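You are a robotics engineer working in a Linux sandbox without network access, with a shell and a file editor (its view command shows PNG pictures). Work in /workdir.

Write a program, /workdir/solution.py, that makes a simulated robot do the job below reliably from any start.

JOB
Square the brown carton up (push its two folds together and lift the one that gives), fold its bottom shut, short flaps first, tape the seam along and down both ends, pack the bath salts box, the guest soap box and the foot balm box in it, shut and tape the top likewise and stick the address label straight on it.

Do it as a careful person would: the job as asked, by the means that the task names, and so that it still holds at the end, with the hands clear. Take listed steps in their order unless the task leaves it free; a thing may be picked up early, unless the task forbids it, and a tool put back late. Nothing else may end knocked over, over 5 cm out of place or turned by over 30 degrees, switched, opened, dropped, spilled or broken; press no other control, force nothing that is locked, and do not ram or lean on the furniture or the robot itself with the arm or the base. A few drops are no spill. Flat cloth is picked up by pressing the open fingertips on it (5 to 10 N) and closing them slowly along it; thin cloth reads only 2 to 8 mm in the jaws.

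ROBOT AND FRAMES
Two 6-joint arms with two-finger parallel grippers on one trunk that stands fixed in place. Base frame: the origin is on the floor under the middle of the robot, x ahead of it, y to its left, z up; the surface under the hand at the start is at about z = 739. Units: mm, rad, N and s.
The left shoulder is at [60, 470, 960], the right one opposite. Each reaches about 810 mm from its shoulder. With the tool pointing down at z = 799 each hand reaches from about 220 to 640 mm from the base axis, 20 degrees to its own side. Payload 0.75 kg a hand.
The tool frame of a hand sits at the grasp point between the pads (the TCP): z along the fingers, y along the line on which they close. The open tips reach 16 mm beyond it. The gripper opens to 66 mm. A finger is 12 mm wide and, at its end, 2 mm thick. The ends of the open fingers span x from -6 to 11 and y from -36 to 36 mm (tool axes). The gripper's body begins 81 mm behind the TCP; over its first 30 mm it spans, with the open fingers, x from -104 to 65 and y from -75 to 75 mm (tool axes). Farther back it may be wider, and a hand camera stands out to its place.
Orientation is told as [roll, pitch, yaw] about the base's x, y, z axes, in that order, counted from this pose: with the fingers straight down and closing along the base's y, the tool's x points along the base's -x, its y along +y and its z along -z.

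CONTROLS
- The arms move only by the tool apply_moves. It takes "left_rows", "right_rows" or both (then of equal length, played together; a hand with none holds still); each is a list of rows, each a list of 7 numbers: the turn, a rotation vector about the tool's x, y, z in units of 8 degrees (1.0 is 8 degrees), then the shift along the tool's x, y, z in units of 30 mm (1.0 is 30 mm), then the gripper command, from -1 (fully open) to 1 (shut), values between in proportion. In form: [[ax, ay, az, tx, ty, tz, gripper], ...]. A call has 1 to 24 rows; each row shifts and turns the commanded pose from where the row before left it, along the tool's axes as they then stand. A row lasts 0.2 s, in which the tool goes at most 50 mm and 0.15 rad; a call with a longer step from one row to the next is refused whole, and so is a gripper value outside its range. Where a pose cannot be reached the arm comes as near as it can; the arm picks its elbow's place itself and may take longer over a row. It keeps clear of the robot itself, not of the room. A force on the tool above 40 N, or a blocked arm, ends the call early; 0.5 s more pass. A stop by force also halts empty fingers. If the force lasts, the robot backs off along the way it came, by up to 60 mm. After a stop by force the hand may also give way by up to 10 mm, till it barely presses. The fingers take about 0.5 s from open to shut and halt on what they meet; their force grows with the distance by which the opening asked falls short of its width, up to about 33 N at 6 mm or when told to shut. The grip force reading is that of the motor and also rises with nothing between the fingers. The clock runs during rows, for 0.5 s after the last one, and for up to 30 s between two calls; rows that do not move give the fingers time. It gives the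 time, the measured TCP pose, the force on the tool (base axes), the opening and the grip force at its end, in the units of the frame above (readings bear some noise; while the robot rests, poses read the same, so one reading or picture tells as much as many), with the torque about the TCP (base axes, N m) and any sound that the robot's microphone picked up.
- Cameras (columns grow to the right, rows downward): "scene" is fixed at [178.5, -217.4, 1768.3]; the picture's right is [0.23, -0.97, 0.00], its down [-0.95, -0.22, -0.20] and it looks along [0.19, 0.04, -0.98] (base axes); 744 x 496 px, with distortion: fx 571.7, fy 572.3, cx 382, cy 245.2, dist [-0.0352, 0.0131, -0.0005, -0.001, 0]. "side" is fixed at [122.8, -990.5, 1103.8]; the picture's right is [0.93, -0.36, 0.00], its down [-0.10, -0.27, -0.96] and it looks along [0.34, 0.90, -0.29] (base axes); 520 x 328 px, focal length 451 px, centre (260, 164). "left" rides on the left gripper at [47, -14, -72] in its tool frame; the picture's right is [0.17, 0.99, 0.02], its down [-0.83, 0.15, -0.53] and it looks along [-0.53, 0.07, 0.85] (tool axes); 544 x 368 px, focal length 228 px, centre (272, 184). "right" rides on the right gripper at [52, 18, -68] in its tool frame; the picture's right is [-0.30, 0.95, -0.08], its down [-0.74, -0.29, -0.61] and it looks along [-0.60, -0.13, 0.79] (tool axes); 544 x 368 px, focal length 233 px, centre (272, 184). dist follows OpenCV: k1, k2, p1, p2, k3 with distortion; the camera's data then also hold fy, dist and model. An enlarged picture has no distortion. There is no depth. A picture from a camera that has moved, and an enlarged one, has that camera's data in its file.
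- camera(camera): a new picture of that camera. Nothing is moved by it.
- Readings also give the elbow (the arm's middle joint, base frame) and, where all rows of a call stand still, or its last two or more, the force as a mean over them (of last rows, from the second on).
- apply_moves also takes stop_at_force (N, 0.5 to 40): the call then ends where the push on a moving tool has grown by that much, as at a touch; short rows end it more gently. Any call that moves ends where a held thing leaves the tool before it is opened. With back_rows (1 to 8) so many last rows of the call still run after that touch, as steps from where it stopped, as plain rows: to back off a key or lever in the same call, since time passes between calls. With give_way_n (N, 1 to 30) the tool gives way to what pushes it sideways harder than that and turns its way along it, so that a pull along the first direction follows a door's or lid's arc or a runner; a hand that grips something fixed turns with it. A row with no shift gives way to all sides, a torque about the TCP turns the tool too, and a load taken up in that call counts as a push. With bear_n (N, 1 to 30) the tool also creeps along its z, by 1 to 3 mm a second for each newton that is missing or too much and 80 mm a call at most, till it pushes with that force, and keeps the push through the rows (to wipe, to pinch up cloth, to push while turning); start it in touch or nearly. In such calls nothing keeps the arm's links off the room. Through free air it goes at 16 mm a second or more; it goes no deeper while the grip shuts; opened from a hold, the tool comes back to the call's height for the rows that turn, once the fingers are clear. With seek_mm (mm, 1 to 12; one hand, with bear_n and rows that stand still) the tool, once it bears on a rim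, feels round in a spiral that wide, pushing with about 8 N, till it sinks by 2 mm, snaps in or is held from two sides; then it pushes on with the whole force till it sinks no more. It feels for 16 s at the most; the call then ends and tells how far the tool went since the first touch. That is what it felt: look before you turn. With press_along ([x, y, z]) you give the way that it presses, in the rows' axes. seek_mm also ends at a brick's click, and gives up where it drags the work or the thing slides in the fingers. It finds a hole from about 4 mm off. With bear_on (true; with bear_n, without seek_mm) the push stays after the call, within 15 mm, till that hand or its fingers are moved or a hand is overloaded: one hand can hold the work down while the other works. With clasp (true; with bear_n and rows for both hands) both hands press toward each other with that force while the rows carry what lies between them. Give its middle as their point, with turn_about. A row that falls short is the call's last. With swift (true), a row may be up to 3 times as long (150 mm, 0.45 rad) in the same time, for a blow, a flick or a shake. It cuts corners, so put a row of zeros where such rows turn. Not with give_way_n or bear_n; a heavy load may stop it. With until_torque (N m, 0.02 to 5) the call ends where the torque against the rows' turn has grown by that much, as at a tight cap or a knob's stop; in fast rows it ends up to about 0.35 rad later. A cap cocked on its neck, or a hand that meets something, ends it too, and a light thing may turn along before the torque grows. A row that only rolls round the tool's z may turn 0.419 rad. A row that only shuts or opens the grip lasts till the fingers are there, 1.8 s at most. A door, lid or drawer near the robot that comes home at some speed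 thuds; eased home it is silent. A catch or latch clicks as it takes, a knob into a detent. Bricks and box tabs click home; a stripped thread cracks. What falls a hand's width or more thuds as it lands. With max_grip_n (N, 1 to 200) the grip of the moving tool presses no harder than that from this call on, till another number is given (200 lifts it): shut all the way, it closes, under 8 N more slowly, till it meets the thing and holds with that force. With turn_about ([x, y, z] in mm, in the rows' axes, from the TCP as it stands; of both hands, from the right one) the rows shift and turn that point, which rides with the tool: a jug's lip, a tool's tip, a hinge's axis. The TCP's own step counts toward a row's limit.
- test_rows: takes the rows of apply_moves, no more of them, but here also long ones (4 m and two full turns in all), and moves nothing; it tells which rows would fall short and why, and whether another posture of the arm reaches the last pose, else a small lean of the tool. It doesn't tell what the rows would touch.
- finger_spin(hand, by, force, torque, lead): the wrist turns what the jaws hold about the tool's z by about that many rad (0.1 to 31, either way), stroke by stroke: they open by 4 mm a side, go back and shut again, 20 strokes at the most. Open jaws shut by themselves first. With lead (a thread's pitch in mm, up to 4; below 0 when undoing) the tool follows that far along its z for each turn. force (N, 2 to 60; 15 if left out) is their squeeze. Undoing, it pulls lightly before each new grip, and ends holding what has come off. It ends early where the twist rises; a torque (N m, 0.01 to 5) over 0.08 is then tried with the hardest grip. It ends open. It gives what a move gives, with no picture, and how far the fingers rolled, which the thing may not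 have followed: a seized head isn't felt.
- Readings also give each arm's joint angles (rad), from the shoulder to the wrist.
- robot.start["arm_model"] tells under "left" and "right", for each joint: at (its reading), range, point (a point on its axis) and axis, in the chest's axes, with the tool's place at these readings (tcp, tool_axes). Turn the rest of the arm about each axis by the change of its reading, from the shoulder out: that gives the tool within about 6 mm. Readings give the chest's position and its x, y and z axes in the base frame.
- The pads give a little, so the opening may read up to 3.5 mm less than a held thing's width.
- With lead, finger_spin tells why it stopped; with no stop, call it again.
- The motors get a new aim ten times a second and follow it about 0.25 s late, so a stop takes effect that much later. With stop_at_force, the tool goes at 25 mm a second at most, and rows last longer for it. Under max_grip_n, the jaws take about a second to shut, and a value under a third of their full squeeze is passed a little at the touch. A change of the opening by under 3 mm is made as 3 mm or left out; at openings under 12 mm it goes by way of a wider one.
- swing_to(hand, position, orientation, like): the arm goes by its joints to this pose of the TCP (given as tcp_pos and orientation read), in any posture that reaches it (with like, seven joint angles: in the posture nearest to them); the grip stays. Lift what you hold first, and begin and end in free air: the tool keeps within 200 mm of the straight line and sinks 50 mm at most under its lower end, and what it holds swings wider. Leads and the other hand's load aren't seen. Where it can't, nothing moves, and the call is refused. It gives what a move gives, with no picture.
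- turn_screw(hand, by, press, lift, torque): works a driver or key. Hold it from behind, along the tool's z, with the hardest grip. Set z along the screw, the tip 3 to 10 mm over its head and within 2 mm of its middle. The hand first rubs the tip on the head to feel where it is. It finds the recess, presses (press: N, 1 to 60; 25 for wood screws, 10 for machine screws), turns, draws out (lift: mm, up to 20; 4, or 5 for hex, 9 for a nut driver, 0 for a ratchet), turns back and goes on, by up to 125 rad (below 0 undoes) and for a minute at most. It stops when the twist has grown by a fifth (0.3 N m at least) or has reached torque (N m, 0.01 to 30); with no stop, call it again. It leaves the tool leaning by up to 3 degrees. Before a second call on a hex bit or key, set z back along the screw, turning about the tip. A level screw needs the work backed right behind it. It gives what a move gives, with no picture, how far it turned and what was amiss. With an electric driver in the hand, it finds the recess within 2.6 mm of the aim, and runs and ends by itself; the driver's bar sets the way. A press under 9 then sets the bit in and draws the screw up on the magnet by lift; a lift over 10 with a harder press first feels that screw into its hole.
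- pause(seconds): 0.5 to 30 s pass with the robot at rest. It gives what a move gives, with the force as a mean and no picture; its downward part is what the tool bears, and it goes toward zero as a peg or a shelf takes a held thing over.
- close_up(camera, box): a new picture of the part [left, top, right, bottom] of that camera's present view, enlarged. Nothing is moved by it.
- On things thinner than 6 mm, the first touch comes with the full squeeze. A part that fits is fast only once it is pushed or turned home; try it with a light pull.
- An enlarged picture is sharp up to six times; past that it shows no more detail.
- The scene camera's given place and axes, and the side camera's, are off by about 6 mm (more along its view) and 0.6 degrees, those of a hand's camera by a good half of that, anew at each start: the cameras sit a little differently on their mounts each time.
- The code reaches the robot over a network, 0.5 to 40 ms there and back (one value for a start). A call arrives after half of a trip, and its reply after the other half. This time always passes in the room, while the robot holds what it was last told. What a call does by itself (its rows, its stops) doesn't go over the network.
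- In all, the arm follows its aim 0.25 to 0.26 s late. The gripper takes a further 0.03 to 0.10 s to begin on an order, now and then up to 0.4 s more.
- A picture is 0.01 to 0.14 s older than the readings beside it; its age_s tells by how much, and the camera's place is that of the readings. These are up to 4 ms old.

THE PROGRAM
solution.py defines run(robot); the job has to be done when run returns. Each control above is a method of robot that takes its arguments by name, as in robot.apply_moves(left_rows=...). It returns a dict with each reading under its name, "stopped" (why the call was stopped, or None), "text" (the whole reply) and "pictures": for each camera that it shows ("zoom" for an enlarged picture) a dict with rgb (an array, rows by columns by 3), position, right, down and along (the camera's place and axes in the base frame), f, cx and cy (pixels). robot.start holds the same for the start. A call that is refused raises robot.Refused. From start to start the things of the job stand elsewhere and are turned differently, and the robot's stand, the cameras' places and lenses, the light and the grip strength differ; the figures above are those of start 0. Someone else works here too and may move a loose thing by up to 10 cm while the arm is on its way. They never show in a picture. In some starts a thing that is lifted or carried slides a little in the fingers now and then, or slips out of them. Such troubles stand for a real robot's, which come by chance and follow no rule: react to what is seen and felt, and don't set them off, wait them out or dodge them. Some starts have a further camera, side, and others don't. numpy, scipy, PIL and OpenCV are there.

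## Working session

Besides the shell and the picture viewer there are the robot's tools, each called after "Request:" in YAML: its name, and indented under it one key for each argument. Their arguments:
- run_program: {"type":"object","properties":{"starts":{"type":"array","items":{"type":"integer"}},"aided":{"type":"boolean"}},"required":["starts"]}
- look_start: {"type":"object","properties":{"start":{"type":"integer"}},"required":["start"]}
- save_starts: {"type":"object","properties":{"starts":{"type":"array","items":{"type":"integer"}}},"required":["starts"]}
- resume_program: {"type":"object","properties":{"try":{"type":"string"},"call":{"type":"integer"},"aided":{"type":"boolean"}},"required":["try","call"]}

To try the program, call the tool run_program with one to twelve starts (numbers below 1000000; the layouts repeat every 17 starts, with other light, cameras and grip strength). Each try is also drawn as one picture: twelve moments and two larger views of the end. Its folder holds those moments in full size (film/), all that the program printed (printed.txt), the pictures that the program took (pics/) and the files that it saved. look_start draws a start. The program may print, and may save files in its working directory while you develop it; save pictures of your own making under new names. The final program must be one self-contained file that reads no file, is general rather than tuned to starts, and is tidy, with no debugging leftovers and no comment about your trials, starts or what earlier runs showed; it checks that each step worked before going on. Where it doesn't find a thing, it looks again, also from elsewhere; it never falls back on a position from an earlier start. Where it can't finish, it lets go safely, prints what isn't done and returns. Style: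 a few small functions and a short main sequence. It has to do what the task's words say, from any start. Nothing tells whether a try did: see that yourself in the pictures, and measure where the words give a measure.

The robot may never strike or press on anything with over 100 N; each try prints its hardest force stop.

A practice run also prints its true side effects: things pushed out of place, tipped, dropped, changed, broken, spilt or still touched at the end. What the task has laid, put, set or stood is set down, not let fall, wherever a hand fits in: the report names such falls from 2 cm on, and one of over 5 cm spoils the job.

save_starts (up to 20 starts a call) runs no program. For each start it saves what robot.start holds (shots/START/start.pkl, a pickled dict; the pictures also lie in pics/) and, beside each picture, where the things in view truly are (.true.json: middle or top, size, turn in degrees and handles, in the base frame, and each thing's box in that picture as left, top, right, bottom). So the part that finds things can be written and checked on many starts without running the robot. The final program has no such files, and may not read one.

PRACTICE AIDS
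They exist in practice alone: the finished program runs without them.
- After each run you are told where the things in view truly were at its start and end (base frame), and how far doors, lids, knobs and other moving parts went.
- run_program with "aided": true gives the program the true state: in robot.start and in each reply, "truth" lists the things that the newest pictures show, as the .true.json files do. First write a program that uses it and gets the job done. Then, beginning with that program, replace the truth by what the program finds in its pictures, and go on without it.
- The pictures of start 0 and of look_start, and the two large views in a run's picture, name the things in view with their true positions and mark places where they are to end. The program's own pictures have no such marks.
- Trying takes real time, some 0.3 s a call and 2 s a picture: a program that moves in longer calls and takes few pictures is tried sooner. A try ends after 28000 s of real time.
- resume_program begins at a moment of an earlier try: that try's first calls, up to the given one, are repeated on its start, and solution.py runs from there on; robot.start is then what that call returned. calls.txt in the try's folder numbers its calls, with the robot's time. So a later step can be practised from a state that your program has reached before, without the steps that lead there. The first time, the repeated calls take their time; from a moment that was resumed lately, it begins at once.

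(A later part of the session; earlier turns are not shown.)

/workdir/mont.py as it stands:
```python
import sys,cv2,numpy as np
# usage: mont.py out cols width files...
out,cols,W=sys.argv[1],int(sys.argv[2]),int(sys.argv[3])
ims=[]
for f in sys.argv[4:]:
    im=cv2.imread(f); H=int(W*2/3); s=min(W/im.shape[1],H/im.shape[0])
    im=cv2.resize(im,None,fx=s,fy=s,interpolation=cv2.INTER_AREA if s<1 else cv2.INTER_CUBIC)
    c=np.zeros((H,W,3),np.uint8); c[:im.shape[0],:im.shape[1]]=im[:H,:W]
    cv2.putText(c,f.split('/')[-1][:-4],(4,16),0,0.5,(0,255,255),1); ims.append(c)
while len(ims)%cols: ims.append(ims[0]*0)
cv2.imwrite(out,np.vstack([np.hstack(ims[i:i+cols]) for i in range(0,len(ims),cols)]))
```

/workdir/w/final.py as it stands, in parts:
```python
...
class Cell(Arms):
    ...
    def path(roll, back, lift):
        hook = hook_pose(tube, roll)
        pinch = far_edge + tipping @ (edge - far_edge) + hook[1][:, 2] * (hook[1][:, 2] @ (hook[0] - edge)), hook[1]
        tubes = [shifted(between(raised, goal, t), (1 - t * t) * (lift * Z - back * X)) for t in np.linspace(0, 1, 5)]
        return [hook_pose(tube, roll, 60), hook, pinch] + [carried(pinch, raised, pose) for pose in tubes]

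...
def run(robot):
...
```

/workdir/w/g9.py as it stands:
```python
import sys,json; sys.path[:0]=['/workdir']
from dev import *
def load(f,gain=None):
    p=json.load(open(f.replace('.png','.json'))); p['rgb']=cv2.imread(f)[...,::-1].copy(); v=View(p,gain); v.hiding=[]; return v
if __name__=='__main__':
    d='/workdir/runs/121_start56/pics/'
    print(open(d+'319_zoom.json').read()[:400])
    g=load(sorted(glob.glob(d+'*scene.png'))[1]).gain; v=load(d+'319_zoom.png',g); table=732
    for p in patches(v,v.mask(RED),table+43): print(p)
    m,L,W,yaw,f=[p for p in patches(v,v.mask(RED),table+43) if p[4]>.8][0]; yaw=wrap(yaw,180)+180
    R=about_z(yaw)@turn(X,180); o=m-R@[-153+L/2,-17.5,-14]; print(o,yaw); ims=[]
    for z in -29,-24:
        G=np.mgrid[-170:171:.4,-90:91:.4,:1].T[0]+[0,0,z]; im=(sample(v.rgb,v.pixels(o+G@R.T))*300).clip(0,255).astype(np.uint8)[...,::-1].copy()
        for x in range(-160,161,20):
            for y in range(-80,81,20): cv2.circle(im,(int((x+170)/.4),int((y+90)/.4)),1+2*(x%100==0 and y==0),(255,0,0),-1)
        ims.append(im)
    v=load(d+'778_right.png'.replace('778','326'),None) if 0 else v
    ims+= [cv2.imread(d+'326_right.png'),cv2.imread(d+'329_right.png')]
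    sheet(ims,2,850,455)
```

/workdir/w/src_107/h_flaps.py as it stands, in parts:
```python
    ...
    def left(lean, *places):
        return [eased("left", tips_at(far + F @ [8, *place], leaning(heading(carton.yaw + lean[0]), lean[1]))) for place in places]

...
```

View /workdir/w/a.png

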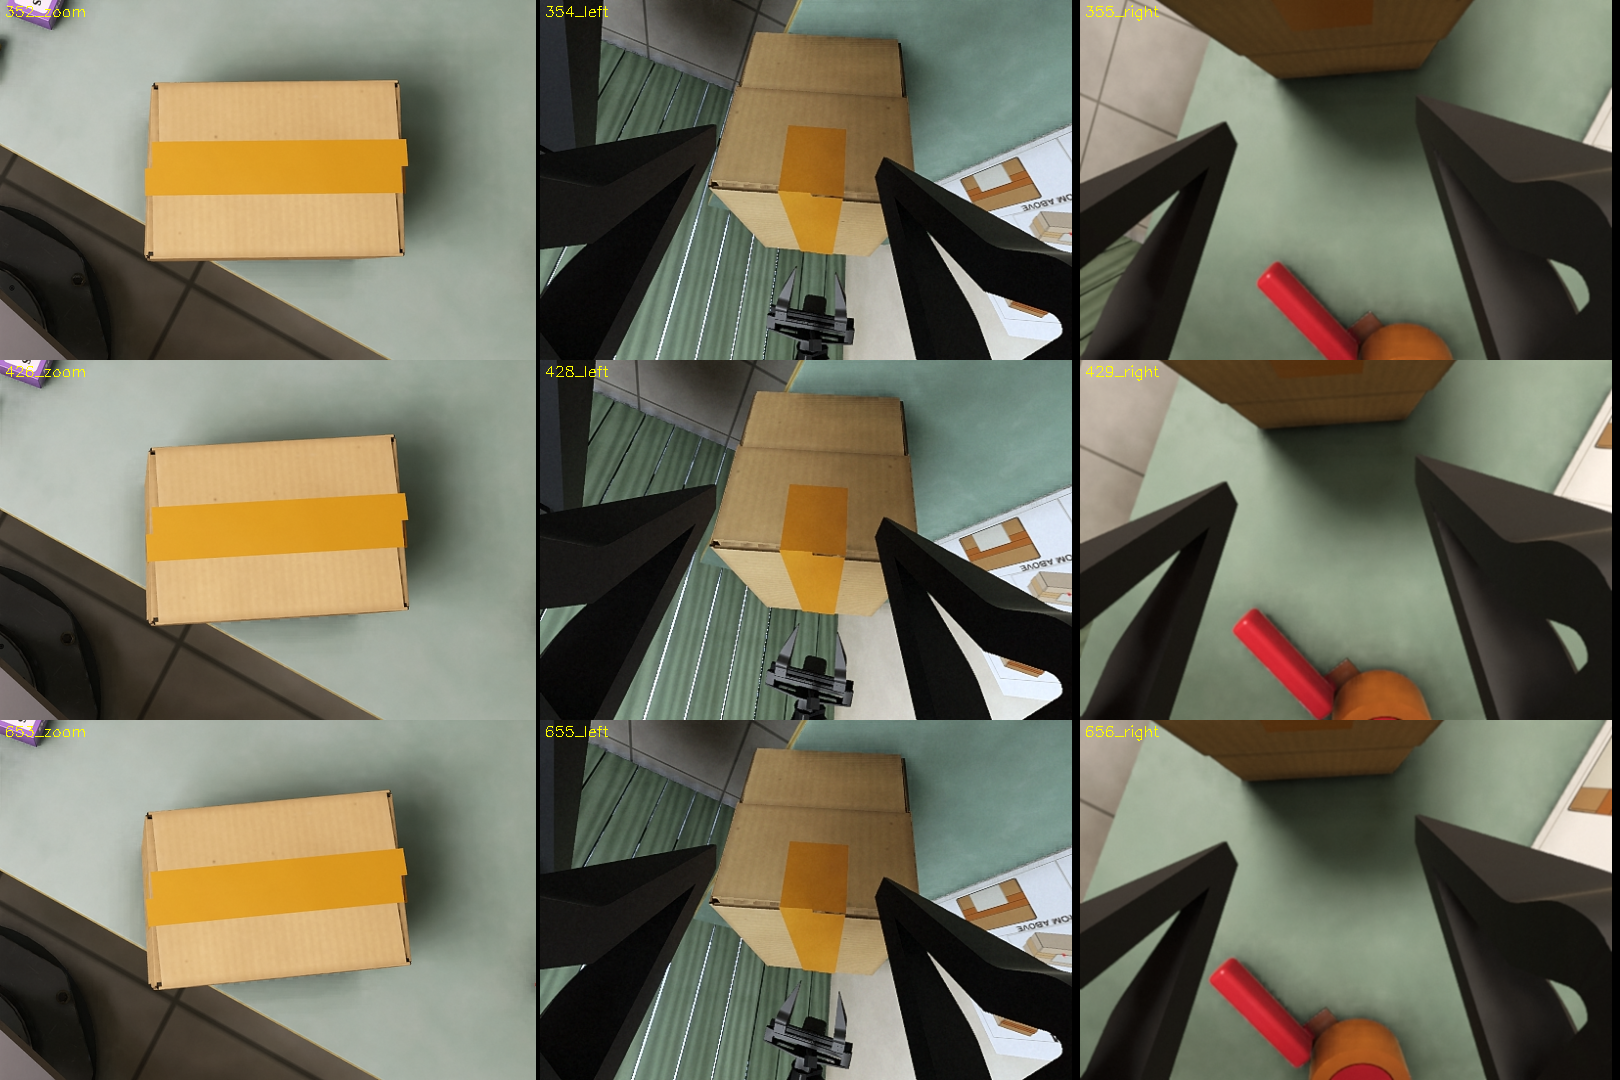

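```bash
cd /workdir && cat src/a1_geom.py src/a2_solids.py | sed -n 1,250p
```

```text
import collections
import contextlib
import itertools
import re

import cv2
import numpy as np
from scipy import ndimage, optimize
from scipy.spatial.transform import Rotation

X, Y, Z = np.eye(3)
HANDS = ("left", "right")


class Failed(Exception):
    """A step of the job could not be done."""


class NoRoom(Failed):
    """No way was found to do something."""


class Unseen(Failed):
    """No camera shows a thing."""


class Mishap(Failed):
    """A step went wrong, but may be begun anew."""


# ---------------------------------------------------------------- geometry (mm, degrees)

def turn(axis, degrees):
    return Rotation.from_rotvec(np.radians(degrees) * np.asarray(axis, float)).as_matrix()


def rotvec(R):
    return np.degrees(Rotation.from_matrix(R).as_rotvec())


def norm(v):
    return float(np.linalg.norm(v))


def unit(v):
    return np.asarray(v, float) / norm(v)


def sin(degrees):
    return np.sin(np.radians(degrees))


def cos(degrees):
    return np.cos(np.radians(degrees))


def heading(degrees):
    return np.array([cos(degrees), sin(degrees), 0.0])


def bearing(v):
    return float(np.degrees(np.arctan2(v[1], v[0])))


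def wrap(degrees, period=360):
    return (degrees + period / 2) % period - period / 2


def leaning(toward, tilt, roll=0):
    """Tool axes with the fingers tilted from straight down toward a level direction."""
    z = sin(tilt) * toward - cos(tilt) * Z
    x = -cos(tilt) * toward - sin(tilt) * Z
    return np.column_stack([x, np.cross(z, x), z]) @ turn(Z, roll)


def tips_at(point, R):
    """The tool pose that puts the fingertips on a point."""
    return np.asarray(point, float) - R @ TIP, R


def tips_of(pose):
    return pose[0] + pose[1] @ TIP


def shifted(pose, by):
    return pose[0] + by, pose[1]


def between(a, b, t):
    return a[0] + t * (b[0] - a[0]), a[1] @ turn(rotvec(a[1].T @ b[1]), t)


# ---------------------------------------------------------------- the arms' kinematics

TIP = np.array([2.5, 0, 16])
SHOULDER = {"left": np.array([60.0, 470, 960]), "right": np.array([60.0, -470, 960])}
LIMITS = np.array([[-175, 175], [-104, 70], [2, 178], [-175, 175], [-105, 126], [-175, 175]])


def about_y(a):
    return np.array([[cos(a), 0, sin(a)], [0, 1, 0], [-sin(a), 0, cos(a)]])


def about_z(a):
    return np.array([[cos(a), -sin(a), 0], [sin(a), cos(a), 0], [0, 0, 1]])


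def outward(hand, point):
    """The level direction from a shoulder to a point."""
    return heading(bearing(point - SHOULDER[hand]))


def forward(hand, q):
    upper = about_z(q[0]) @ about_y(q[1])
    lower = upper @ about_y(q[2])
    R = lower @ about_z(q[3]) @ about_y(q[4]) @ about_z(q[5])
    return SHOULDER[hand] + upper @ [60, 0, 300] + 300 * lower[:, 2] + 200 * R[:, 2], R


def postures(hand, pose):
    """Both sets of joint angles that give a tool pose; none where it is too far."""
    d = pose[0] - 200 * pose[1][:, 2] - SHOULDER[hand]
    upper, crook = np.hypot(60, 300), bearing([300, 60])
    if norm(d) > 598:
        return []
    bend = np.degrees(np.arccos(max(-1, (d @ d - upper ** 2 - 300 ** 2) / (600 * upper))))
    lift = bearing([d[2], norm(d[:2])]) - bearing([upper + 300 * cos(bend), 300 * sin(bend)]) - crook
    M = (about_z(bearing(d)) @ about_y(lift + bend + crook)).T @ pose[1]
    nod = np.degrees(np.arccos(np.clip(M[2, 2], -1, 1)))
    return [np.array([bearing(d), lift, bend + crook, bearing(s * M[:2, 2]), s * nod,
                      bearing([-s * M[2, 0], s * M[2, 1]])]) for s in (1, -1)]


def stretch(hand, pose):
    """How far the wrist is from the shoulder."""
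    return norm(pose[0] - 200 * pose[1][:, 2] - SHOULDER[hand])


def eased(hand, pose, length=580):
    """A pose, leaned about its fingertips as far as the arm's length asks for."""
    for tilt in range(0, 70, 2):
        leaned = tips_at(tips_of(pose), turn(np.cross(outward(hand, pose[0]), Z), tilt) @ pose[1])
        if stretch(hand, leaned) < length:
            break
    return leaned


def nearest(hand, pose, q):
    """The joint angles for a pose that lie nearest to q; None where it is too far."""
    return min((q + wrap(o - q) for o in postures(hand, pose)), key=lambda o: norm(o - q), default=None)


def nudged(hand, pose, q, by):
    """Where a pose that rides on the hand gets to when the joints turn on from q."""
    (p0, R0), (p1, R1) = forward(hand, q), forward(hand, q + by)
    return p1 + R1 @ R0.T @ (pose[0] - p0), R1 @ R0.T @ pose[1]


def leeway(q):
    """Degrees left to the nearest joint limit, or to a wrist too straight to steer."""
    return float(min(*(q - LIMITS[:, 0]), *(LIMITS[:, 1] - q), abs(q[4]) - 12))


def follow(hand, q, path):
    """The joint angles at the end of a path begun at q, and the least leeway on it."""
    least, a = leeway(q), forward(hand, q)
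    for b in path:
        n = int(max(norm(b[0] - a[0]) / 20, norm(rotvec(a[1].T @ b[1])) / 6)) + 1
        for k in range(1, n + 1):
            q = nearest(hand, between(a, b, k / n), q)
            if q is None:
                return q, -180
            least = min(least, leeway(q))
        a = b
    return q, least


def best_posture(hand, path):
    """The posture in which to begin a path, and the leeway that it keeps."""
    rated = [(q, follow(hand, q, path[1:])[1]) for q in postures(hand, path[0])]
    return max(rated, key=lambda r: min(r[1], 25) - abs(r[0][3]) / 30, default=(None, -180))


def place_with_wrist(hand, q, point):
    """Joint angles that bring the tool to a point with the wrist joints as in q."""
    q = q.copy()
    for _ in range(8):
        p = forward(hand, q)[0]
        if norm(point - p) < 0.1:
            break
        J = np.column_stack([forward(hand, q + e)[0] - p for e in 0.1 * np.eye(6)[:3]]) * 10
        q[:3] += np.clip(np.linalg.solve(J.T @ J + 0.01 * np.eye(3), J.T @ (point - p)), -10, 10)
        q[2] = np.clip(q[2], 30, 170)
    return q


# ---------------------------------------------------------------- solids, as lists of blocks

def block(origin, R, low, high):
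    low, high = np.asarray(low, float), np.asarray(high, float)
    return origin + R @ (low + high) / 2, R, np.abs(high - low) / 2


def finger_blocks(pose, width):
    slices = (4, 16, 8, 5), (-14, 4, 14, 11), (-34, -14, 21, 18), (-75, -34, 29, 22)
    return [block(*pose, [-x, s * width / 2, low], [x, s * (width / 2 + y), high])
            for low, high, x, y in slices for s in (1, -1)]


def body_blocks(hand, pose):
    """The gripper's body with its cameras, the wrist and the forearm."""
    parts = (([-30, -75, -100], [30, 75, -77]), ([-112, -26, -138], [15, 26, -95]),
             ([15, -28, -90], [68, 28, -64]), ([-36, -36, -225], [36, 36, -125]))
    blocks = [block(*pose, *part) for part in parts]
    for q in postures(hand, pose)[:1]:
        blocks.append(block(pose[0] - 200 * pose[1][:, 2], about_z(q[0]) @ about_y(q[1] + q[2]),
                            [-30, -30, -300], [30, 30, 20]))
    return blocks


def gaps(some, others):
    """How far each block is at least from each of the others; below 0 they overlap."""
    ca, Ra, ha = (np.array(v)[:, None] for v in zip(*some))
    cb, Rb, hb = (np.array(v)[None] for v in zip(*others))
    A, B = np.broadcast_arrays(Ra.swapaxes(-1, -2), Rb.swapaxes(-1, -2))
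    across = np.cross(A[:, :, :, None], B[:, :, None]).reshape(*A.shape[:2], 9, 3) + 1e-9
    axes = np.concatenate([A, B, across / np.linalg.norm(across, axis=-1, keepdims=True)], axis=2)
    spans = sum((np.abs(axes @ R) * h[:, :, None]).sum(-1) for R, h in ((Ra, ha), (Rb, hb)))
    return (np.abs((axes * (ca - cb)[:, :, None]).sum(-1)) - spans).max(-1)


def hand_blocks(hand, pose, width=66):
    return finger_blocks(pose, width) + body_blocks(hand, pose)


def gap(some, others):
    return float(gaps(some, others).min()) if some and others else np.inf


def corners(blocks):
    return np.array([c + R @ (h * s) for c, R, h in blocks for s in itertools.product((1, -1), repeat=3)])


TRUNK = [block(np.zeros(3), np.eye(3), [-200, -600, 600], [175, 600, 830])]
```

```bash
cd /workdir && cat src/c1_sight.py src/c2_carton.py; sed -n 1,30p src/d_calibrate.py
```

```text
# ---------------------------------------------------------------- pictures

TABLE = 738


class View:
    """A picture with its pinhole camera, its colours balanced on the green of the table."""

    def __init__(self, picture, gain=None):
        rgb, self.f = picture["rgb"], picture["f"]
        self.centre = np.array([picture["cx"], picture["cy"]]) - 0.5
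        axes = np.column_stack([picture[k] for k in ("right", "down", "along")])
        self.pose = np.array(picture["position"], float), Rotation.from_matrix(axes).as_matrix()
        if "dist" in picture:
            K = np.array([[self.f, 0, self.centre[0]], [0, self.f, self.centre[1]], [0, 0, 1]])
            rgb = cv2.undistort(rgb, K * [1, picture["fy"] / self.f, 1], np.array(picture["dist"]), None, K)
        rgb = cv2.GaussianBlur(rgb.astype(np.float32), (0, 0), 0.8) / 255
        self.gain = self.balance(rgb) if gain is None else gain
        self.rgb = (rgb * self.gain).astype(np.float32)
        self.hue, self.vivid, self.bright = cv2.split(cv2.cvtColor(self.rgb, cv2.COLOR_RGB2HSV))

    def pixels(self, points, pose=None):
        eye, axes = pose or self.pose
        d = (points - eye) @ axes
        return self.centre + self.f * d[..., :2] / np.maximum(d[..., 2:], 1)

    def points(self, pixels, height):
        """Where the rays through pixels meet a level plane."""
        d = (np.asarray(pixels) - self.centre) / self.f @ self.pose[1].T[:2] + self.pose[1][:, 2]
        return self.pose[0] + d * (height - self.pose[0][2]) / d[..., 2:]

    def span(self, length):
        """About how many pixels a length on the table takes up; an odd number."""
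        return int(length * self.f / (self.pose[0][2] - TABLE)) | 1

    def mask(self, colour):
        hue, spread, least, most, bright = colour
        return ((np.abs(wrap(self.hue - hue)) <= spread) & (self.vivid >= least) & (self.vivid <= most)
                & (self.bright > bright))

    def balance(self, rgb):
        """The gains that give the table, the greenest large area before the robot, its usual colour."""
        ground = self.points(np.indices(rgb.shape[1::-1]).T, TABLE)
        rgb = rgb[(np.abs(ground[..., :2] - [480, -70]) < [160, 500]).all(-1)]
        rgb = rgb[rgb[:, 1] > 0.45 * np.percentile(rgb[:, 1], 85)]
        redness = rgb[:, 0] / rgb[:, 1]
        return np.array([0.41, 0.5, 0.46]) / np.median(rgb[np.abs(redness - np.percentile(redness, 12)) < 0.07], axis=0)


def sample(image, pixels):
    uv = np.asarray(pixels, np.float32)
    values = cv2.remap(np.asarray(image, np.float32), uv.reshape(len(uv), -1, 2), None, cv2.INTER_LINEAR)
    return values.reshape(uv.shape[:-1] + image.shape[2:])


def depths(blocks, eye, points):
    """How far beyond each point its ray from the eye first meets a block."""
    if not blocks:
        return np.full(len(points), np.inf)
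    c, R, h = (np.array(v) for v in zip(*blocks))
    start, way = np.einsum("bi,bij->bj", eye - c, R), np.einsum("pi,bij->pbj", points - eye, R) + 1e-9
    near, far = ((s * np.sign(way) * h - start) / way for s in (-1, 1))
    t = np.where((near.max(-1) < far.min(-1)) & (near.max(-1) > 0), near.max(-1), np.inf).min(-1)
    return (t - 1) * np.linalg.norm(points - eye, axis=1)


def rims(blocks, eye, step):
    """Points along the blocks' outlines: the block's number, then place, tangent and outward way in its axes."""
    rows = []
    for b, (c, R, h) in enumerate(blocks):
        e = R.T @ (eye - c)
        for i, j, k in (0, 1, 2), (1, 2, 0), (2, 0, 1):
            n = int(2 * h[i] / step)
            for sj, sk in (1, 1), (1, -1), (-1, 1), (-1, -1):
                if (sj * e[j] > h[j]) != (sk * e[k] > h[k]):
                    along, out = np.eye(3)[i], sj * np.eye(3)[j] + sk * np.eye(3)[k]
                    rows += [np.r_[b, h * (out + along * ((2 * m + 1) / n - 1)), along, out] for m in range(n)]
    return np.array(rows)


def placed(blocks, number, local):
    c, R = (np.array(v)[number] for v in list(zip(*blocks))[:2])
    return c + np.einsum("pij,pj->pi", R, local)


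def edges(view, pose, blocks, inside, reach, inner, step):
    """Seek a thing's edges across its expected outline, up to reach mm off it."""
    rim, eye = rims(blocks, pose[0], step), pose[0]
    number, local = rim[:, 0].astype(int), rim[:, 1:4]
    points = placed(blocks, number, local)
    out = np.cross(placed(blocks, number, local + rim[:, 4:7]) - points, points - eye)
    out *= (np.sign((out * (placed(blocks, number, local + rim[:, 7:]) - points)).sum(1)) / np.linalg.norm(out, axis=1))[:, None]
    behind = np.minimum(*(depths(blocks, eye, points + d * out) for d in (2, 7)))
    at = view.pixels(points, pose)
    keep = ((behind > (12 if inner else 1e6)) & (depths(view.hiding, eye, points) > 0)
            & (at > 3).all(1) & (at < np.array(view.hue.shape[::-1]) - 4).all(1) & ((points - eye) @ pose[1][:, 2] > 30))
    if keep.sum() < 3:
        return None
    at, across, free = at[keep], view.pixels((points + out)[keep], pose) - at[keep], np.isinf(behind[keep])
    scale = np.linalg.norm(across, axis=1)
    across /= scale[:, None]
    half = int(reach * np.median(scale)) + 7
    line = at[:, None] + np.arange(-half, half + 1)[:, None] * across[:, None]
    tone = sum(np.log(sample(view.rgb, line + d * across[:, None, ::-1] * [1, -1]) + 0.05) for d in (-1.5, 0, 1.5)) / 3
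    own, lit = sample(inside, line), sample(view.bright, line) > 0.02
    change = np.linalg.norm(np.exp(tone[:, 2:]) - np.exp(tone[:, :-2]), axis=2)
    before, here, after = change[:, 2:-4], change[:, 3:-3], change[:, 4:-2]
    good = ((here > before) & (here >= after) & (here > 0.015) & (own[:, :-8] + own[:, 1:-7] > 0.9) & lit[:, 8:]
            & ((own[:, 8:] + own[:, 7:-1] < 1.1) | ~free[:, None]))
    offset = np.arange(4 - half, half - 3) + 0.5 * (before - after) / np.minimum(before - 2 * here + after, -1e-9)
    best = np.argsort(-here * good, axis=1)[:, :3]
    found = np.take_along_axis(np.where(good, offset, 1e3), best, axis=1) + (at * across).sum(1)[:, None]
    return number[keep], local[keep], across / scale[:, None], found / scale[:, None]


def misses(view, pose, blocks, match):
    """How many mm each point of an outline lies off the nearest edge that was seen for it."""
    number, local, across, found = match
    off = (view.pixels(placed(blocks, number, local), pose) * across).sum(1)[:, None] - found
    return np.take_along_axis(off, np.abs(off).argmin(1)[:, None], axis=1)[:, 0]


def softened(miss, scale):
    """A miss that counts ever less, the less likely it is to be the right edge."""
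    return miss / np.hypot(miss, scale)


def fit(scenery, guess, doubt, reaches, inner=False, step=6, also=lambda x: []):
    """Adjust a model's numbers till its outline lies on the edges seen.

    scenery(numbers) lists (view, camera pose, blocks, mask of the thing's colour). Gives the numbers
    and, for each view, the share of the outline that was found."""
    x = guess = np.array(guess, float)
    for reach in reaches:
        matches = [edges(*sight, reach, inner, step) for sight in scenery(x)]

        def errors(y):
            return [np.zeros(0) if m is None else misses(*sight[:3], m) for sight, m in zip(scenery(y), matches)]

        def costs(y):
            return np.r_[softened(np.concatenate(errors(y)), reach / 2), (y - guess) / doubt, also(y)]

        x = optimize.least_squares(costs, x, x_scale=doubt, ftol=1e-5, max_nfev=30).x
    return x, np.array([(np.abs(e) < 2).sum() / max(len(e), 20) for e in errors(x)])


class Eyes:
    """Takes pictures and knows how far the cameras sit off their given places."""

    def __init__(self, arms):
        self.arms, self.whole = arms, None
        self.gain, self.mount = {}, {camera: np.zeros(6) for camera in HANDS + ("scene",)}

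    def look(self, camera="scene", points=None):
        """A picture; from the scene camera, the part of it that holds the points."""
        arms = self.arms
        if points is None:
            picture = arms.call("camera", camera=camera)["pictures"][camera]
        else:
            at, size = self.whole.pixels(points), np.array(self.whole.hue.shape[::-1])
            low = np.clip(at.min(0), 0, size - 60)
            box = np.r_[low, np.clip(at.max(0), low + 60, size)]
            picture = arms.call("close_up", camera=camera, box=[int(v) for v in box])["pictures"]["zoom"]
        view = View(picture, self.gain.get(camera))
        view.camera, view.given, self.gain[camera] = camera, view.pose, view.gain
        if camera in HANDS:
            view.joints, view.tool = arms.joints(camera) - arms.offsets[camera], arms.reading(camera)
        view.hiding = [b for h in HANDS for b in hand_blocks(h, arms.pose(h), arms.width(h))[:8 if h == camera else None]]
        view.pose = corrected(view, self.mount[camera], arms.offsets.get(camera))
        if camera == "scene" and points is None:
            self.whole = view
        return view

    def around(self, point, radius):
        return self.look("scene", point + radius * np.array([heading(a) for a in range(0, 360, 30)]))


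def corrected(view, mount, offsets):
    eye, axes = view.given
    pose = eye + axes @ mount[:3], axes @ turn(mount[3:], 1)
    return nudged(view.camera, pose, view.joints, offsets) if view.camera in HANDS else pose


# ---------------------------------------------------------------- the carton

LONG, WIDE, CARD, FLAP = 220, 150, 3.6, 76.5
HALF_HEIGHT = 50.6, 46.7
BROWN = 38, 28, 0.16, 0.62, 0.12


class Carton(collections.namedtuple("Carton", "middle axes corner flaps", defaults=[90, (0,) * 8])):
    """The axes run along the front wall, to the back and toward the first four flaps.
    Walls and flaps go in the order front, right, back, left."""

    @property
    def yaw(self):
        return bearing(self.axes[:, 0])

    def at(self, *place):
        return self.middle + self.axes @ place

    def blocks(self):
        blocks, side = [], about_z(self.corner) @ X
        for i, (along, at) in enumerate(((X, -side * WIDE), (side, X * LONG), (-X, side * WIDE), (-side, -X * LONG))):
            R = self.axes @ np.array([[along[0], -along[1], 0], [along[1], along[0], 0], Z])
            c = self.at(*at / 2) - R[:, 1] * CARD / 2
            half, height = (LONG, WIDE)[i % 2] / 2, HALF_HEIGHT[i % 2]
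            blocks.append((c, R, np.array([half, CARD / 2, height])))
            for end, angle in (1, self.flaps[i]), (-1, self.flaps[i + 4]):
                F = R @ np.array([X, [0, cos(angle), end * sin(angle)], [0, -end * sin(angle), cos(angle)]])
                blocks.append((c + end * (height * R[:, 2] + FLAP / 2 * F[:, 2]), F,
                               np.array([half - CARD, CARD / 2, FLAP / 2])))
        return blocks


def lying(x, y, table, yaw, corner=2):
    """The carton on its front wall, whose middle is at x, y."""
    ex = heading(yaw)
    middle = np.array([x, y, table + CARD]) + WIDE / 2 * (cos(corner) * ex + sin(corner) * Z)
    return Carton(middle, np.column_stack([ex, Z, np.cross(ex, Z)]), corner)


# ---------------------------------------------------------------- calibration

PARK = {"left": tips_at([300, 640, 1020], DOWN), "right": tips_at([290, -740, 1020], DOWN)}


def viewpoints(hand, camera, target, q, count=8):
    """Postures, as unlike as possible, in which a hand's camera looks at a point; each near the one before."""
    options = []
    for toward, tilt, roll, distance in itertools.product(range(0, 360, 45), (10, 45, 75), range(0, 360, 45), (280, 400, 540)):
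        R = leaning(heading(toward), tilt, roll)
        gaze = R @ camera[1] @ unit([0, -0.25, 1])
        pose = target - distance * gaze - R @ camera[0], R
        if gaze[2] < -0.55 and pose[0][2] < 1150:
            option, room = best_posture(hand, [pose])
            span = corners(hand_blocks(hand, pose)[:12]) if room > 12 and abs(option[3]) < 100 else None
            if span is not None and span[:, 2].min() > 880 and 130 < span[:, 0].min() and span[:, 0].max() < 570:
                options.append(option)
    chosen = [q]
    for _ in range(count):
        chosen.append(max(options, key=lambda o: min(norm((o - c) * [3, 3, 3, 1, 1, 0.7]) for c in chosen)))
    for i in range(1, count):
        chosen[i:] = sorted(chosen[i:], key=lambda o: norm(o - chosen[i - 1]))
    return chosen[1:]


def fingertip_gauge(views):
    """Makes a function that tells by how many pixels a camera's mount would misplace the open fingertips."""
    view, gauges = views[0], []
```

```bash
cd /workdir && python3 - <<'E'
import glob,os,re,subprocess
fs=[]
for d in sorted(glob.glob('runs/126_*')):
    k=0
    for f in sorted(glob.glob(d+'/pics/*_left.png')):
        n=int(os.path.basename(f)[:3])
        g=d+'/pics/%03d_right.png'%(n+1)
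        if n>100 and os.path.exists(g):
            k+=1
            if k<=2 and '76' not in d: fs.append(g)
    print(d,k)
subprocess.run(['python3','mont.py','w/a.png','6','300']+fs)
E
```

```text
runs/126_start72 3
runs/126_start73 2
runs/126_start74 1
runs/126_start75 2
runs/126_start76 5
runs/126_start77 2
runs/126_start78 4
runs/126_start79 2
runs/126_start80 2
runs/126_start81 2
runs/126_start82 2
runs/126_start83 2
```

View /workdir/w/a.png

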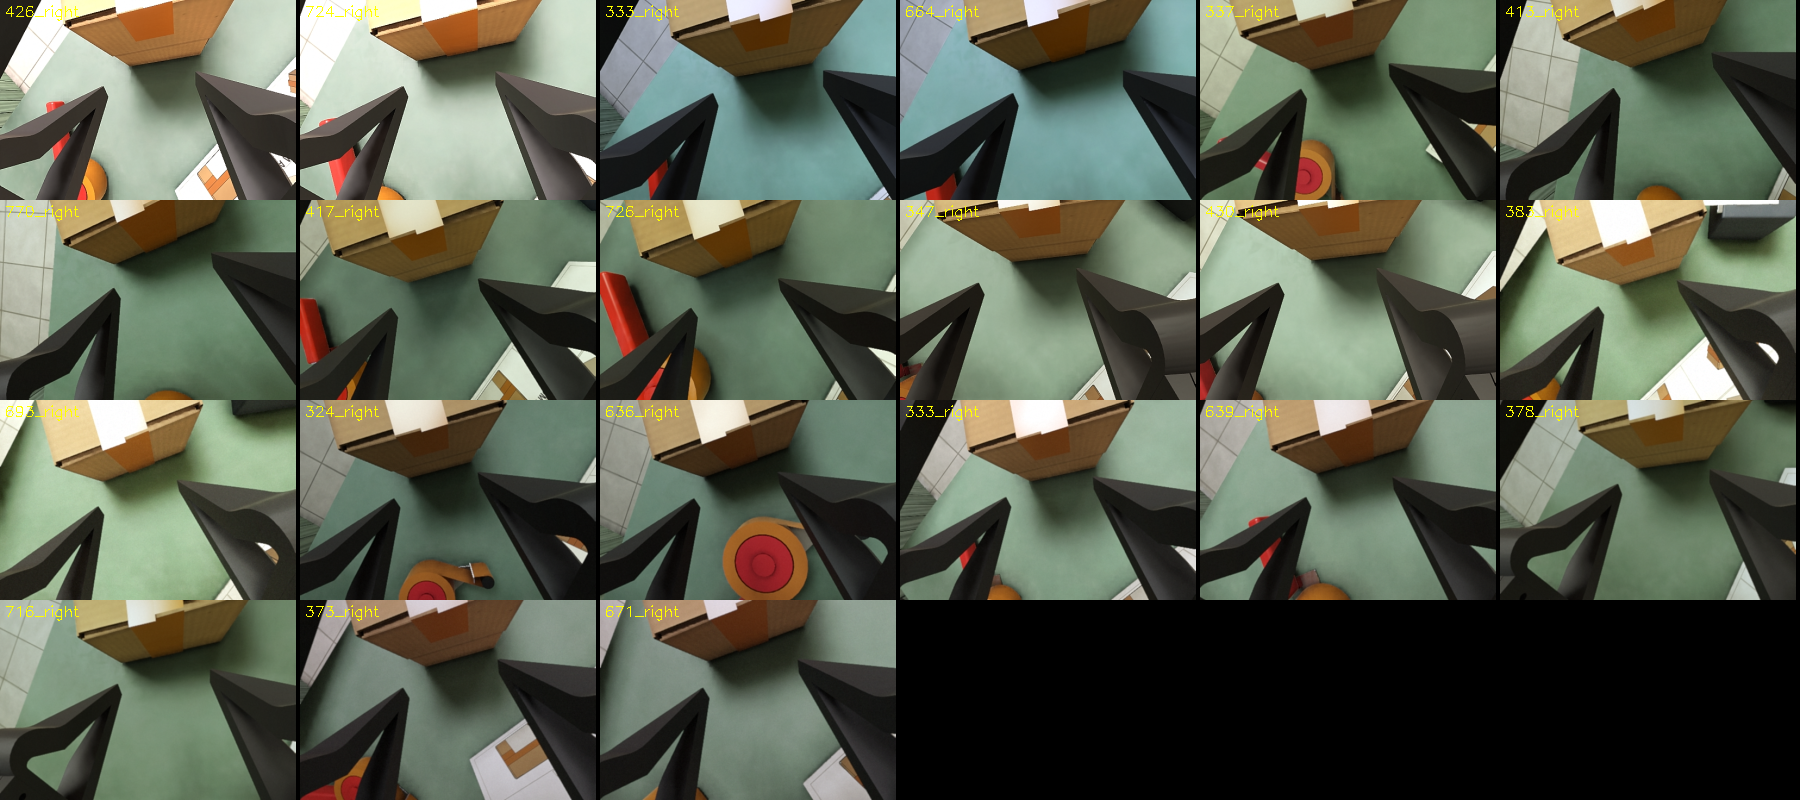

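```bash
cd /workdir && python3 - <<'E'
import glob,os,re,subprocess
fs=[]
for d in ['runs/126_start72','runs/126_start78']:
    for f in sorted(glob.glob(d+'/pics/*_left.png')):
        n=int(os.path.basename(f)[:3])
        g=d+'/pics/%03d_right.png'%(n+1)
        if n>100 and os.path.exists(g):
            fs+=[d+'/pics/%03d_zoom.png'%(n-2),f,g]
print(fs)
subprocess.run(['python3','mont.py','w/a.png','6','300']+[f for f in fs if os.path.exists(f)])
E
```

```text
['runs/126_start72/pics/423_zoom.png', 'runs/126_start72/pics/425_left.png', 'runs/126_start72/pics/426_right.png', 'runs/126_start72/pics/721_zoom.png', 'runs/126_start72/pics/723_left.png', 'runs/126_start72/pics/724_right.png', 'runs/126_start72/pics/789_zoom.png', 'runs/126_start72/pics/791_left.png', 'runs/126_start72/pics/792_right.png', 'runs/126_start78/pics/344_zoom.png', 'runs/126_start78/pics/346_left.png', 'runs/126_start78/pics/347_right.png', 'runs/126_start78/pics/427_zoom.png', 'runs/126_start78/pics/429_left.png', 'runs/126_start78/pics/430_right.png', 'runs/126_start78/pics/499_zoom.png', 'runs/126_start78/pics/501_left.png', 'runs/126_start78/pics/502_right.png', 'runs/126_start78/pics/805_zoom.png', 'runs/126_start78/pics/807_left.png', 'runs/126_start78/pics/808_right.png']
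```

View /workdir/w/a.png

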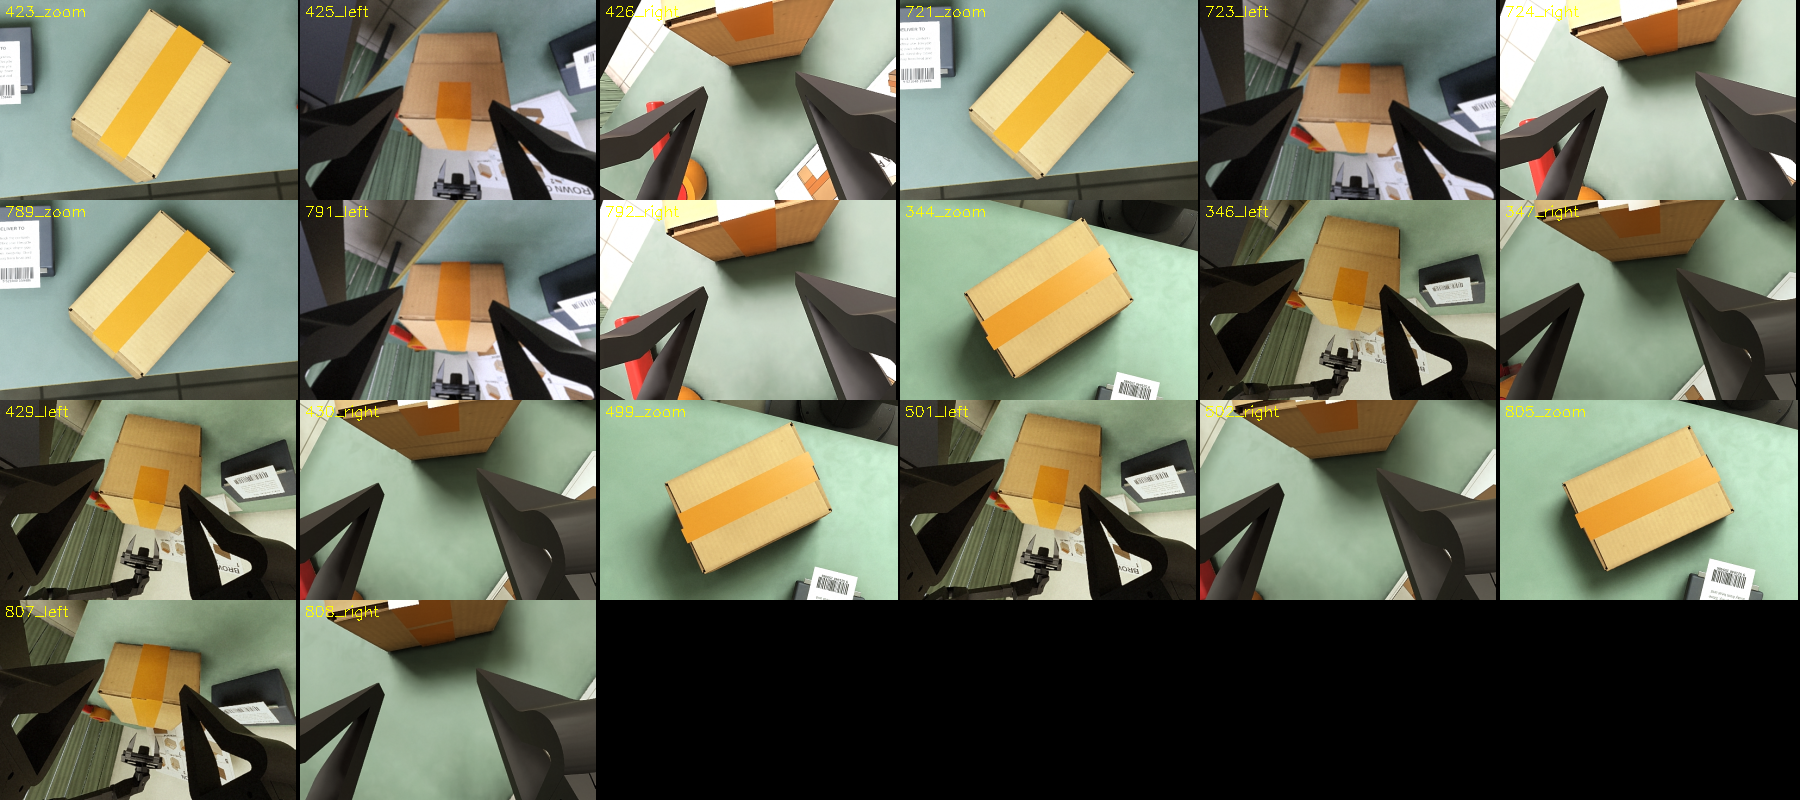

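```bash
cd /workdir && cat > w/g10.py <<'E'
import sys; sys.path[:0]=['/workdir','/workdir/w']
from g9 import *
d='/workdir/runs/126_start78/pics/'
gs=load(sorted(glob.glob(d+'*scene.png'))[1]).gain
gl=load(sorted(glob.glob(d+'*left.png'))[1]).gain
gr=load(sorted(glob.glob(d+'*right.png'))[1]).gain
print(gs,gl,gr)
np.set_printoptions(precision=3,suppress=True,linewidth=200)
def show(f,g,tape,card):
    v=load(d+f,g); s=v.rgb.shape[1]/296
    for t,c in zip(tape,card):
        t,c=(v.rgb[int(p[1]*s),int(p[0]*s)]+.01 for p in (t,c))
        print(f,t,c,'tint %.3f gleam %.3f'%(t[2]/t[0]-c[2]/c[0],t[0]-c[0]))
show('344_zoom.png',gs,[(100+10*i,128-7*i) for i in range(11)],[(100+10*i-18,128-7*i-26) for i in range(11)])
show('346_left.png',gl,[(152,75),(152,85),(152,95)],[(125,75),(122,85),(120,93)])
show('347_right.png',gr,[(138,15),(138,22),(138,30)],[(95,15),(100,22),(100,30)])
E
python3 w/g10.py; grep -h "tape \[" runs/125_start6[3-5]/log.txt | cut -c1-200 | head -30
```

```text
[0.6 0.6 0.6] [0.8 0.9 1. ] [0.7 0.8 0.9]
344_zoom.png [0.543 0.379 0.133] [0.522 0.463 0.328] tint -0.384 gleam 0.021
344_zoom.png [0.54  0.381 0.133] [0.53  0.473 0.334] tint -0.384 gleam 0.010
344_zoom.png [0.543 0.385 0.136] [0.536 0.483 0.343] tint -0.390 gleam 0.007
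344_zoom.png [0.542 0.39  0.145] [0.541 0.491 0.347] tint -0.375 gleam 0.002
344_zoom.png [0.554 0.402 0.156] [0.53  0.478 0.336] tint -0.352 gleam 0.025
344_zoom.png [0.551 0.407 0.166] [0.532 0.476 0.337] tint -0.331 gleam 0.019
344_zoom.png [0.56  0.424 0.185] [0.547 0.498 0.357] tint -0.322 gleam 0.013
344_zoom.png [0.567 0.435 0.211] [0.534 0.481 0.341] tint -0.267 gleam 0.032
344_zoom.png [0.57  0.45  0.238] [0.542 0.495 0.353] tint -0.235 gleam 0.029
344_zoom.png [0.573 0.464 0.267] [0.542 0.494 0.351] tint -0.183 gleam 0.031
344_zoom.png [0.577 0.489 0.308] [0.546 0.498 0.361] tint -0.128 gleam 0.031
346_left.png [0.555 0.354 0.063] [0.594 0.515 0.341] tint -0.460 gleam -0.039
346_left.png [0.566 0.362 0.066] [0.596 0.516 0.348] tint -0.467 gleam -0.031
346_left.png [0.567 0.361 0.057] [0.591 0.51  0.343] tint -0.480 gleam -0.024
347_right.png [0.327 0.188 0.058] [0.296 0.228 0.128] tint -0.254 gleam 0.032
347_right.png [0.326 0.19  0.061] [0.31  0.241 0.129] tint -0.230 gleam 0.017
347_right.png [0.321 0.187 0.057] [0.316 0.245 0.133] tint -0.242 gleam 0.005
[284] tape [-39. -38. -39. -40. -39. -39. -39. -39. -38. -38. -38. -38. -39. -37. -37. -37. -37. -35. -36. -36. -38.]
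[286] tape [-30. -31. -34. -34. -35.]
[287] tape [-21. -24. -26. -24.  63.]
[567] tape [-40. -39. -38. -39. -39. -39. -39. -39. -39. -38. -38. -38. -39. -38. -38. -37. -36. -35. -35. -35. -36.]
[569] tape [-31. -32. -31. -32. -32.]
[570] tape [-19. -21. -21. -24. -21.]
[294] tape [-41. -42. -41. -44. -44. -45. -46. -46. -47. -47. -46. -46. -46. -45. -45. -46. -46. -46. -46. -46. -45.]
[296] tape [-31. -32. -34. -35. -35.]
[297] tape [-23. -23. -23. -24. -24.]
[601] tape [-42. -41. -41. -41. -42. -43. -45. -46. -46. -46. -46. -46. -45. -45. -46. -45. -45. -45. -45. -45. -46.]
[603] tape [-33. -34. -35. -35. -36.]
[604] tape [-23. -23. -23. -23. -22.]
[303] tape [ 23.  21.  18.  17.  14.  11.   9.   7.   5.   1.  -2.  -4.  -7.  -9. -11. -12. -16. -18. -19. -21. -23.]
[305] tape [-36. -36. -38. -39. -40.]
[306] tape [-23. -22. -22. -23. -23.]
[604] tape [  6.   5.   4.   2.   2.  -0.  -3.  -5.  -7.  -8. -11. -11. -13. -15. -17. -18. -21. -22. -24. -25. -26.]
[606] tape [-35. -35. -34. -36. -35.]
[607] tape [-24. -25. -25. -24. -25.]
```

```bash
cd /workdir && awk '{printf "%s:%.1f%s ", $1, $2-p, ($4=="apply_moves"?"":"("$4")"); p=$2}' runs/126_start74/calls.txt | tail -c 1500; echo; ls runs/126_start74/pics | grep png | tail -32 | tr '\n' ' '; for f in 591_zoom 599_zoom 603_right 615_zoom; do python3 -c "
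import json;d=json.load(open('runs/126_start74/pics/$f.json'));print({k:v for k,v in d.items() if k not in ('right','down','along')})"; done; head -3 runs/126_start74/calls.txt;  awk '{printf "%s:%.1f%s ", $1, $2-p, ($4=="apply_moves"?"":"("$4")"); p=$2}' runs/126_start74/calls.txt | cut -c 1900-2700
```

```text
431:1.1 432:0.8 433:0.7 434:0.9 435:2.9 436:2.0 437:1.3 438:3.2 439:0.7 440:0.7 441:3.1 442:1.6 443:2.7 444:4.4 445:0.0(close_up) 446:0.3(close_up) 447:0.1(close_up) 448:4.8 449:1.0 450:0.7 451:0.7 452:1.6 453:5.3 454:2.5 455:1.4 456:1.9 457:1.1 458:4.8 459:0.0(close_up) 460:4.5 461:0.9 462:0.8 463:1.7 464:5.4 465:2.5 466:1.3 467:2.2 468:1.1 469:4.1 470:0.1(close_up) 471:5.4 472:1.3 473:2.4 474:2.3 475:5.4 476:1.3 477:2.1 478:5.2 479:0.1(close_up) 480:4.9 481:1.1 482:0.7 483:1.0 484:0.9 485:0.9 486:1.2 487:0.8 488:6.5(pause) 489:3.1 490:4.8 491:0.0(close_up) 492:4.3 493:1.0 494:0.7 495:0.7 496:0.9 497:1.0 498:0.9 499:1.2 500:0.7 501:6.6(pause) 502:2.9 503:4.2 504:0.0(close_up) 505:4.5 506:5.4 507:0.7 508:0.7 509:1.3 510:1.6 511:4.3 512:2.0 513:1.3 514:1.3 515:5.3 516:2.4 517:2.3 518:5.5 519:1.1 520:0.0(close_up) 521:4.9 522:5.0 523:0.7 524:1.3 525:1.5 526:4.4 527:1.9 528:1.5 529:1.4 530:5.3 531:2.3 532:2.4 533:5.4 534:1.5 535:0.1(close_up) 536:0.4(close_up) 537:5.6 538:1.0 539:0.9 540:1.7 541:1.0 542:0.9 543:0.0(close_up) 544:5.8 545:2.6 546:0.0(camera) 547:1.6 548:0.7 549:4.7 550:3.0 551:1.3 552:1.3 553:5.5 554:5.3 555:5.4 556:5.3 557:1.3 558:0.0(close_up) 559:1.4 560:0.9 561:5.4 562:5.3 563:3.5 564:0.9 565:1.0 566:1.1 567:1.5 568:4.6 569:1.5 570:1.1 571:1.0 572:1.0 573:5.1 574:5.4 575:2.3 576:3.4 577:0.9 578:0.9 579:0.9 580:1.6 581:5.3 582:0.8 583:3.1 584:5.5 585:5.3 586:4.5 587:2.0 588:0.5 589:0.9 590:0.9 591:1.4 592:1.1 593:5.4 594:2.5 595:0.8(swing_to) 596:0.7(swing_to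) 
418_zoom.png 419_zoom.png 420_zoom.png 421_zoom.png 423_left.png 434_zoom.png 435_zoom.png 438_right.png 454_zoom.png 455_zoom.png 456_zoom.png 457_zoom.png 458_zoom.png 459_zoom.png 461_left.png 476_zoom.png 477_zoom.png 480_right.png 497_zoom.png 498_zoom.png 499_zoom.png 512_zoom.png 523_zoom.png 533_zoom.png 545_zoom.png 559_zoom.png 576_zoom.png 591_zoom.png 592_zoom.png 599_zoom.png 603_right.png 615_zoom.png {'position': [346.0, -248.1, 1756.8], 'f': 920.9, 'cx': 407.9, 'cy': 126.4, 'age_s': 0.037}
{'position': [346.0, -248.1, 1756.8], 'f': 920.9, 'cx': 411.3, 'cy': 126.4, 'age_s': 0.034}
{'position': [464.3, -559.1, 912.4], 'f': 237.2, 'cx': 272.0, 'cy': 184.0, 'age_s': 0.036}
{'position': [346.0, -248.1, 1756.8], 'f': 1858.6, 'cx': -117.0, 'cy': 136.6, 'age_s': 0.04}
1 4.7 s apply_moves
2 5.4 s swing_to
3 6.2 s swing_to
.3 210:2.8 211:1.3(swing_to) 212:3.1 213:0.1(close_up) 214:4.4 215:4.8 216:0.7 217:1.4 218:1.5 219:4.3 220:2.0 221:1.3 222:1.3 223:5.4 224:2.3 225:2.3 226:5.5 227:1.1 228:0.0(close_up) 229:0.5(close_up) 230:5.5 231:0.9 232:0.7 233:2.0 234:0.9 235:0.9 236:0.0(close_up) 237:5.9 238:2.5 239:0.0(camera) 240:1.6 241:4.6 242:2.9 243:1.3 244:1.4 245:5.5 246:5.3 247:5.4 248:4.9 249:0.0(close_up) 250:1.3 251:0.9 252:5.4 253:5.3 254:3.6 255:0.9 256:0.9 257:1.0 258:1.5 259:4.5 260:1.7 261:0.7 262:0.8 263:0.9 264:1.0 265:0.9 266:5.1 267:5.4 268:1.3 269:2.6 270:3.3 271:0.9 272:1.0 273:1.1 274:1.5 275:5.2 276:3.2 277:5.5 278:5.3 279:5.4 280:3.7 281:1.1 282:3.8 283:1.7 284:1.1 285:5.4 286:2.9 287:0.0(close_up) 288:0.3(close_up) 289:4.6 290:0.1(camera) 291:0.0(camera) 292:5.0 293:5.5 294:2.6 295:0.0(camera
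```

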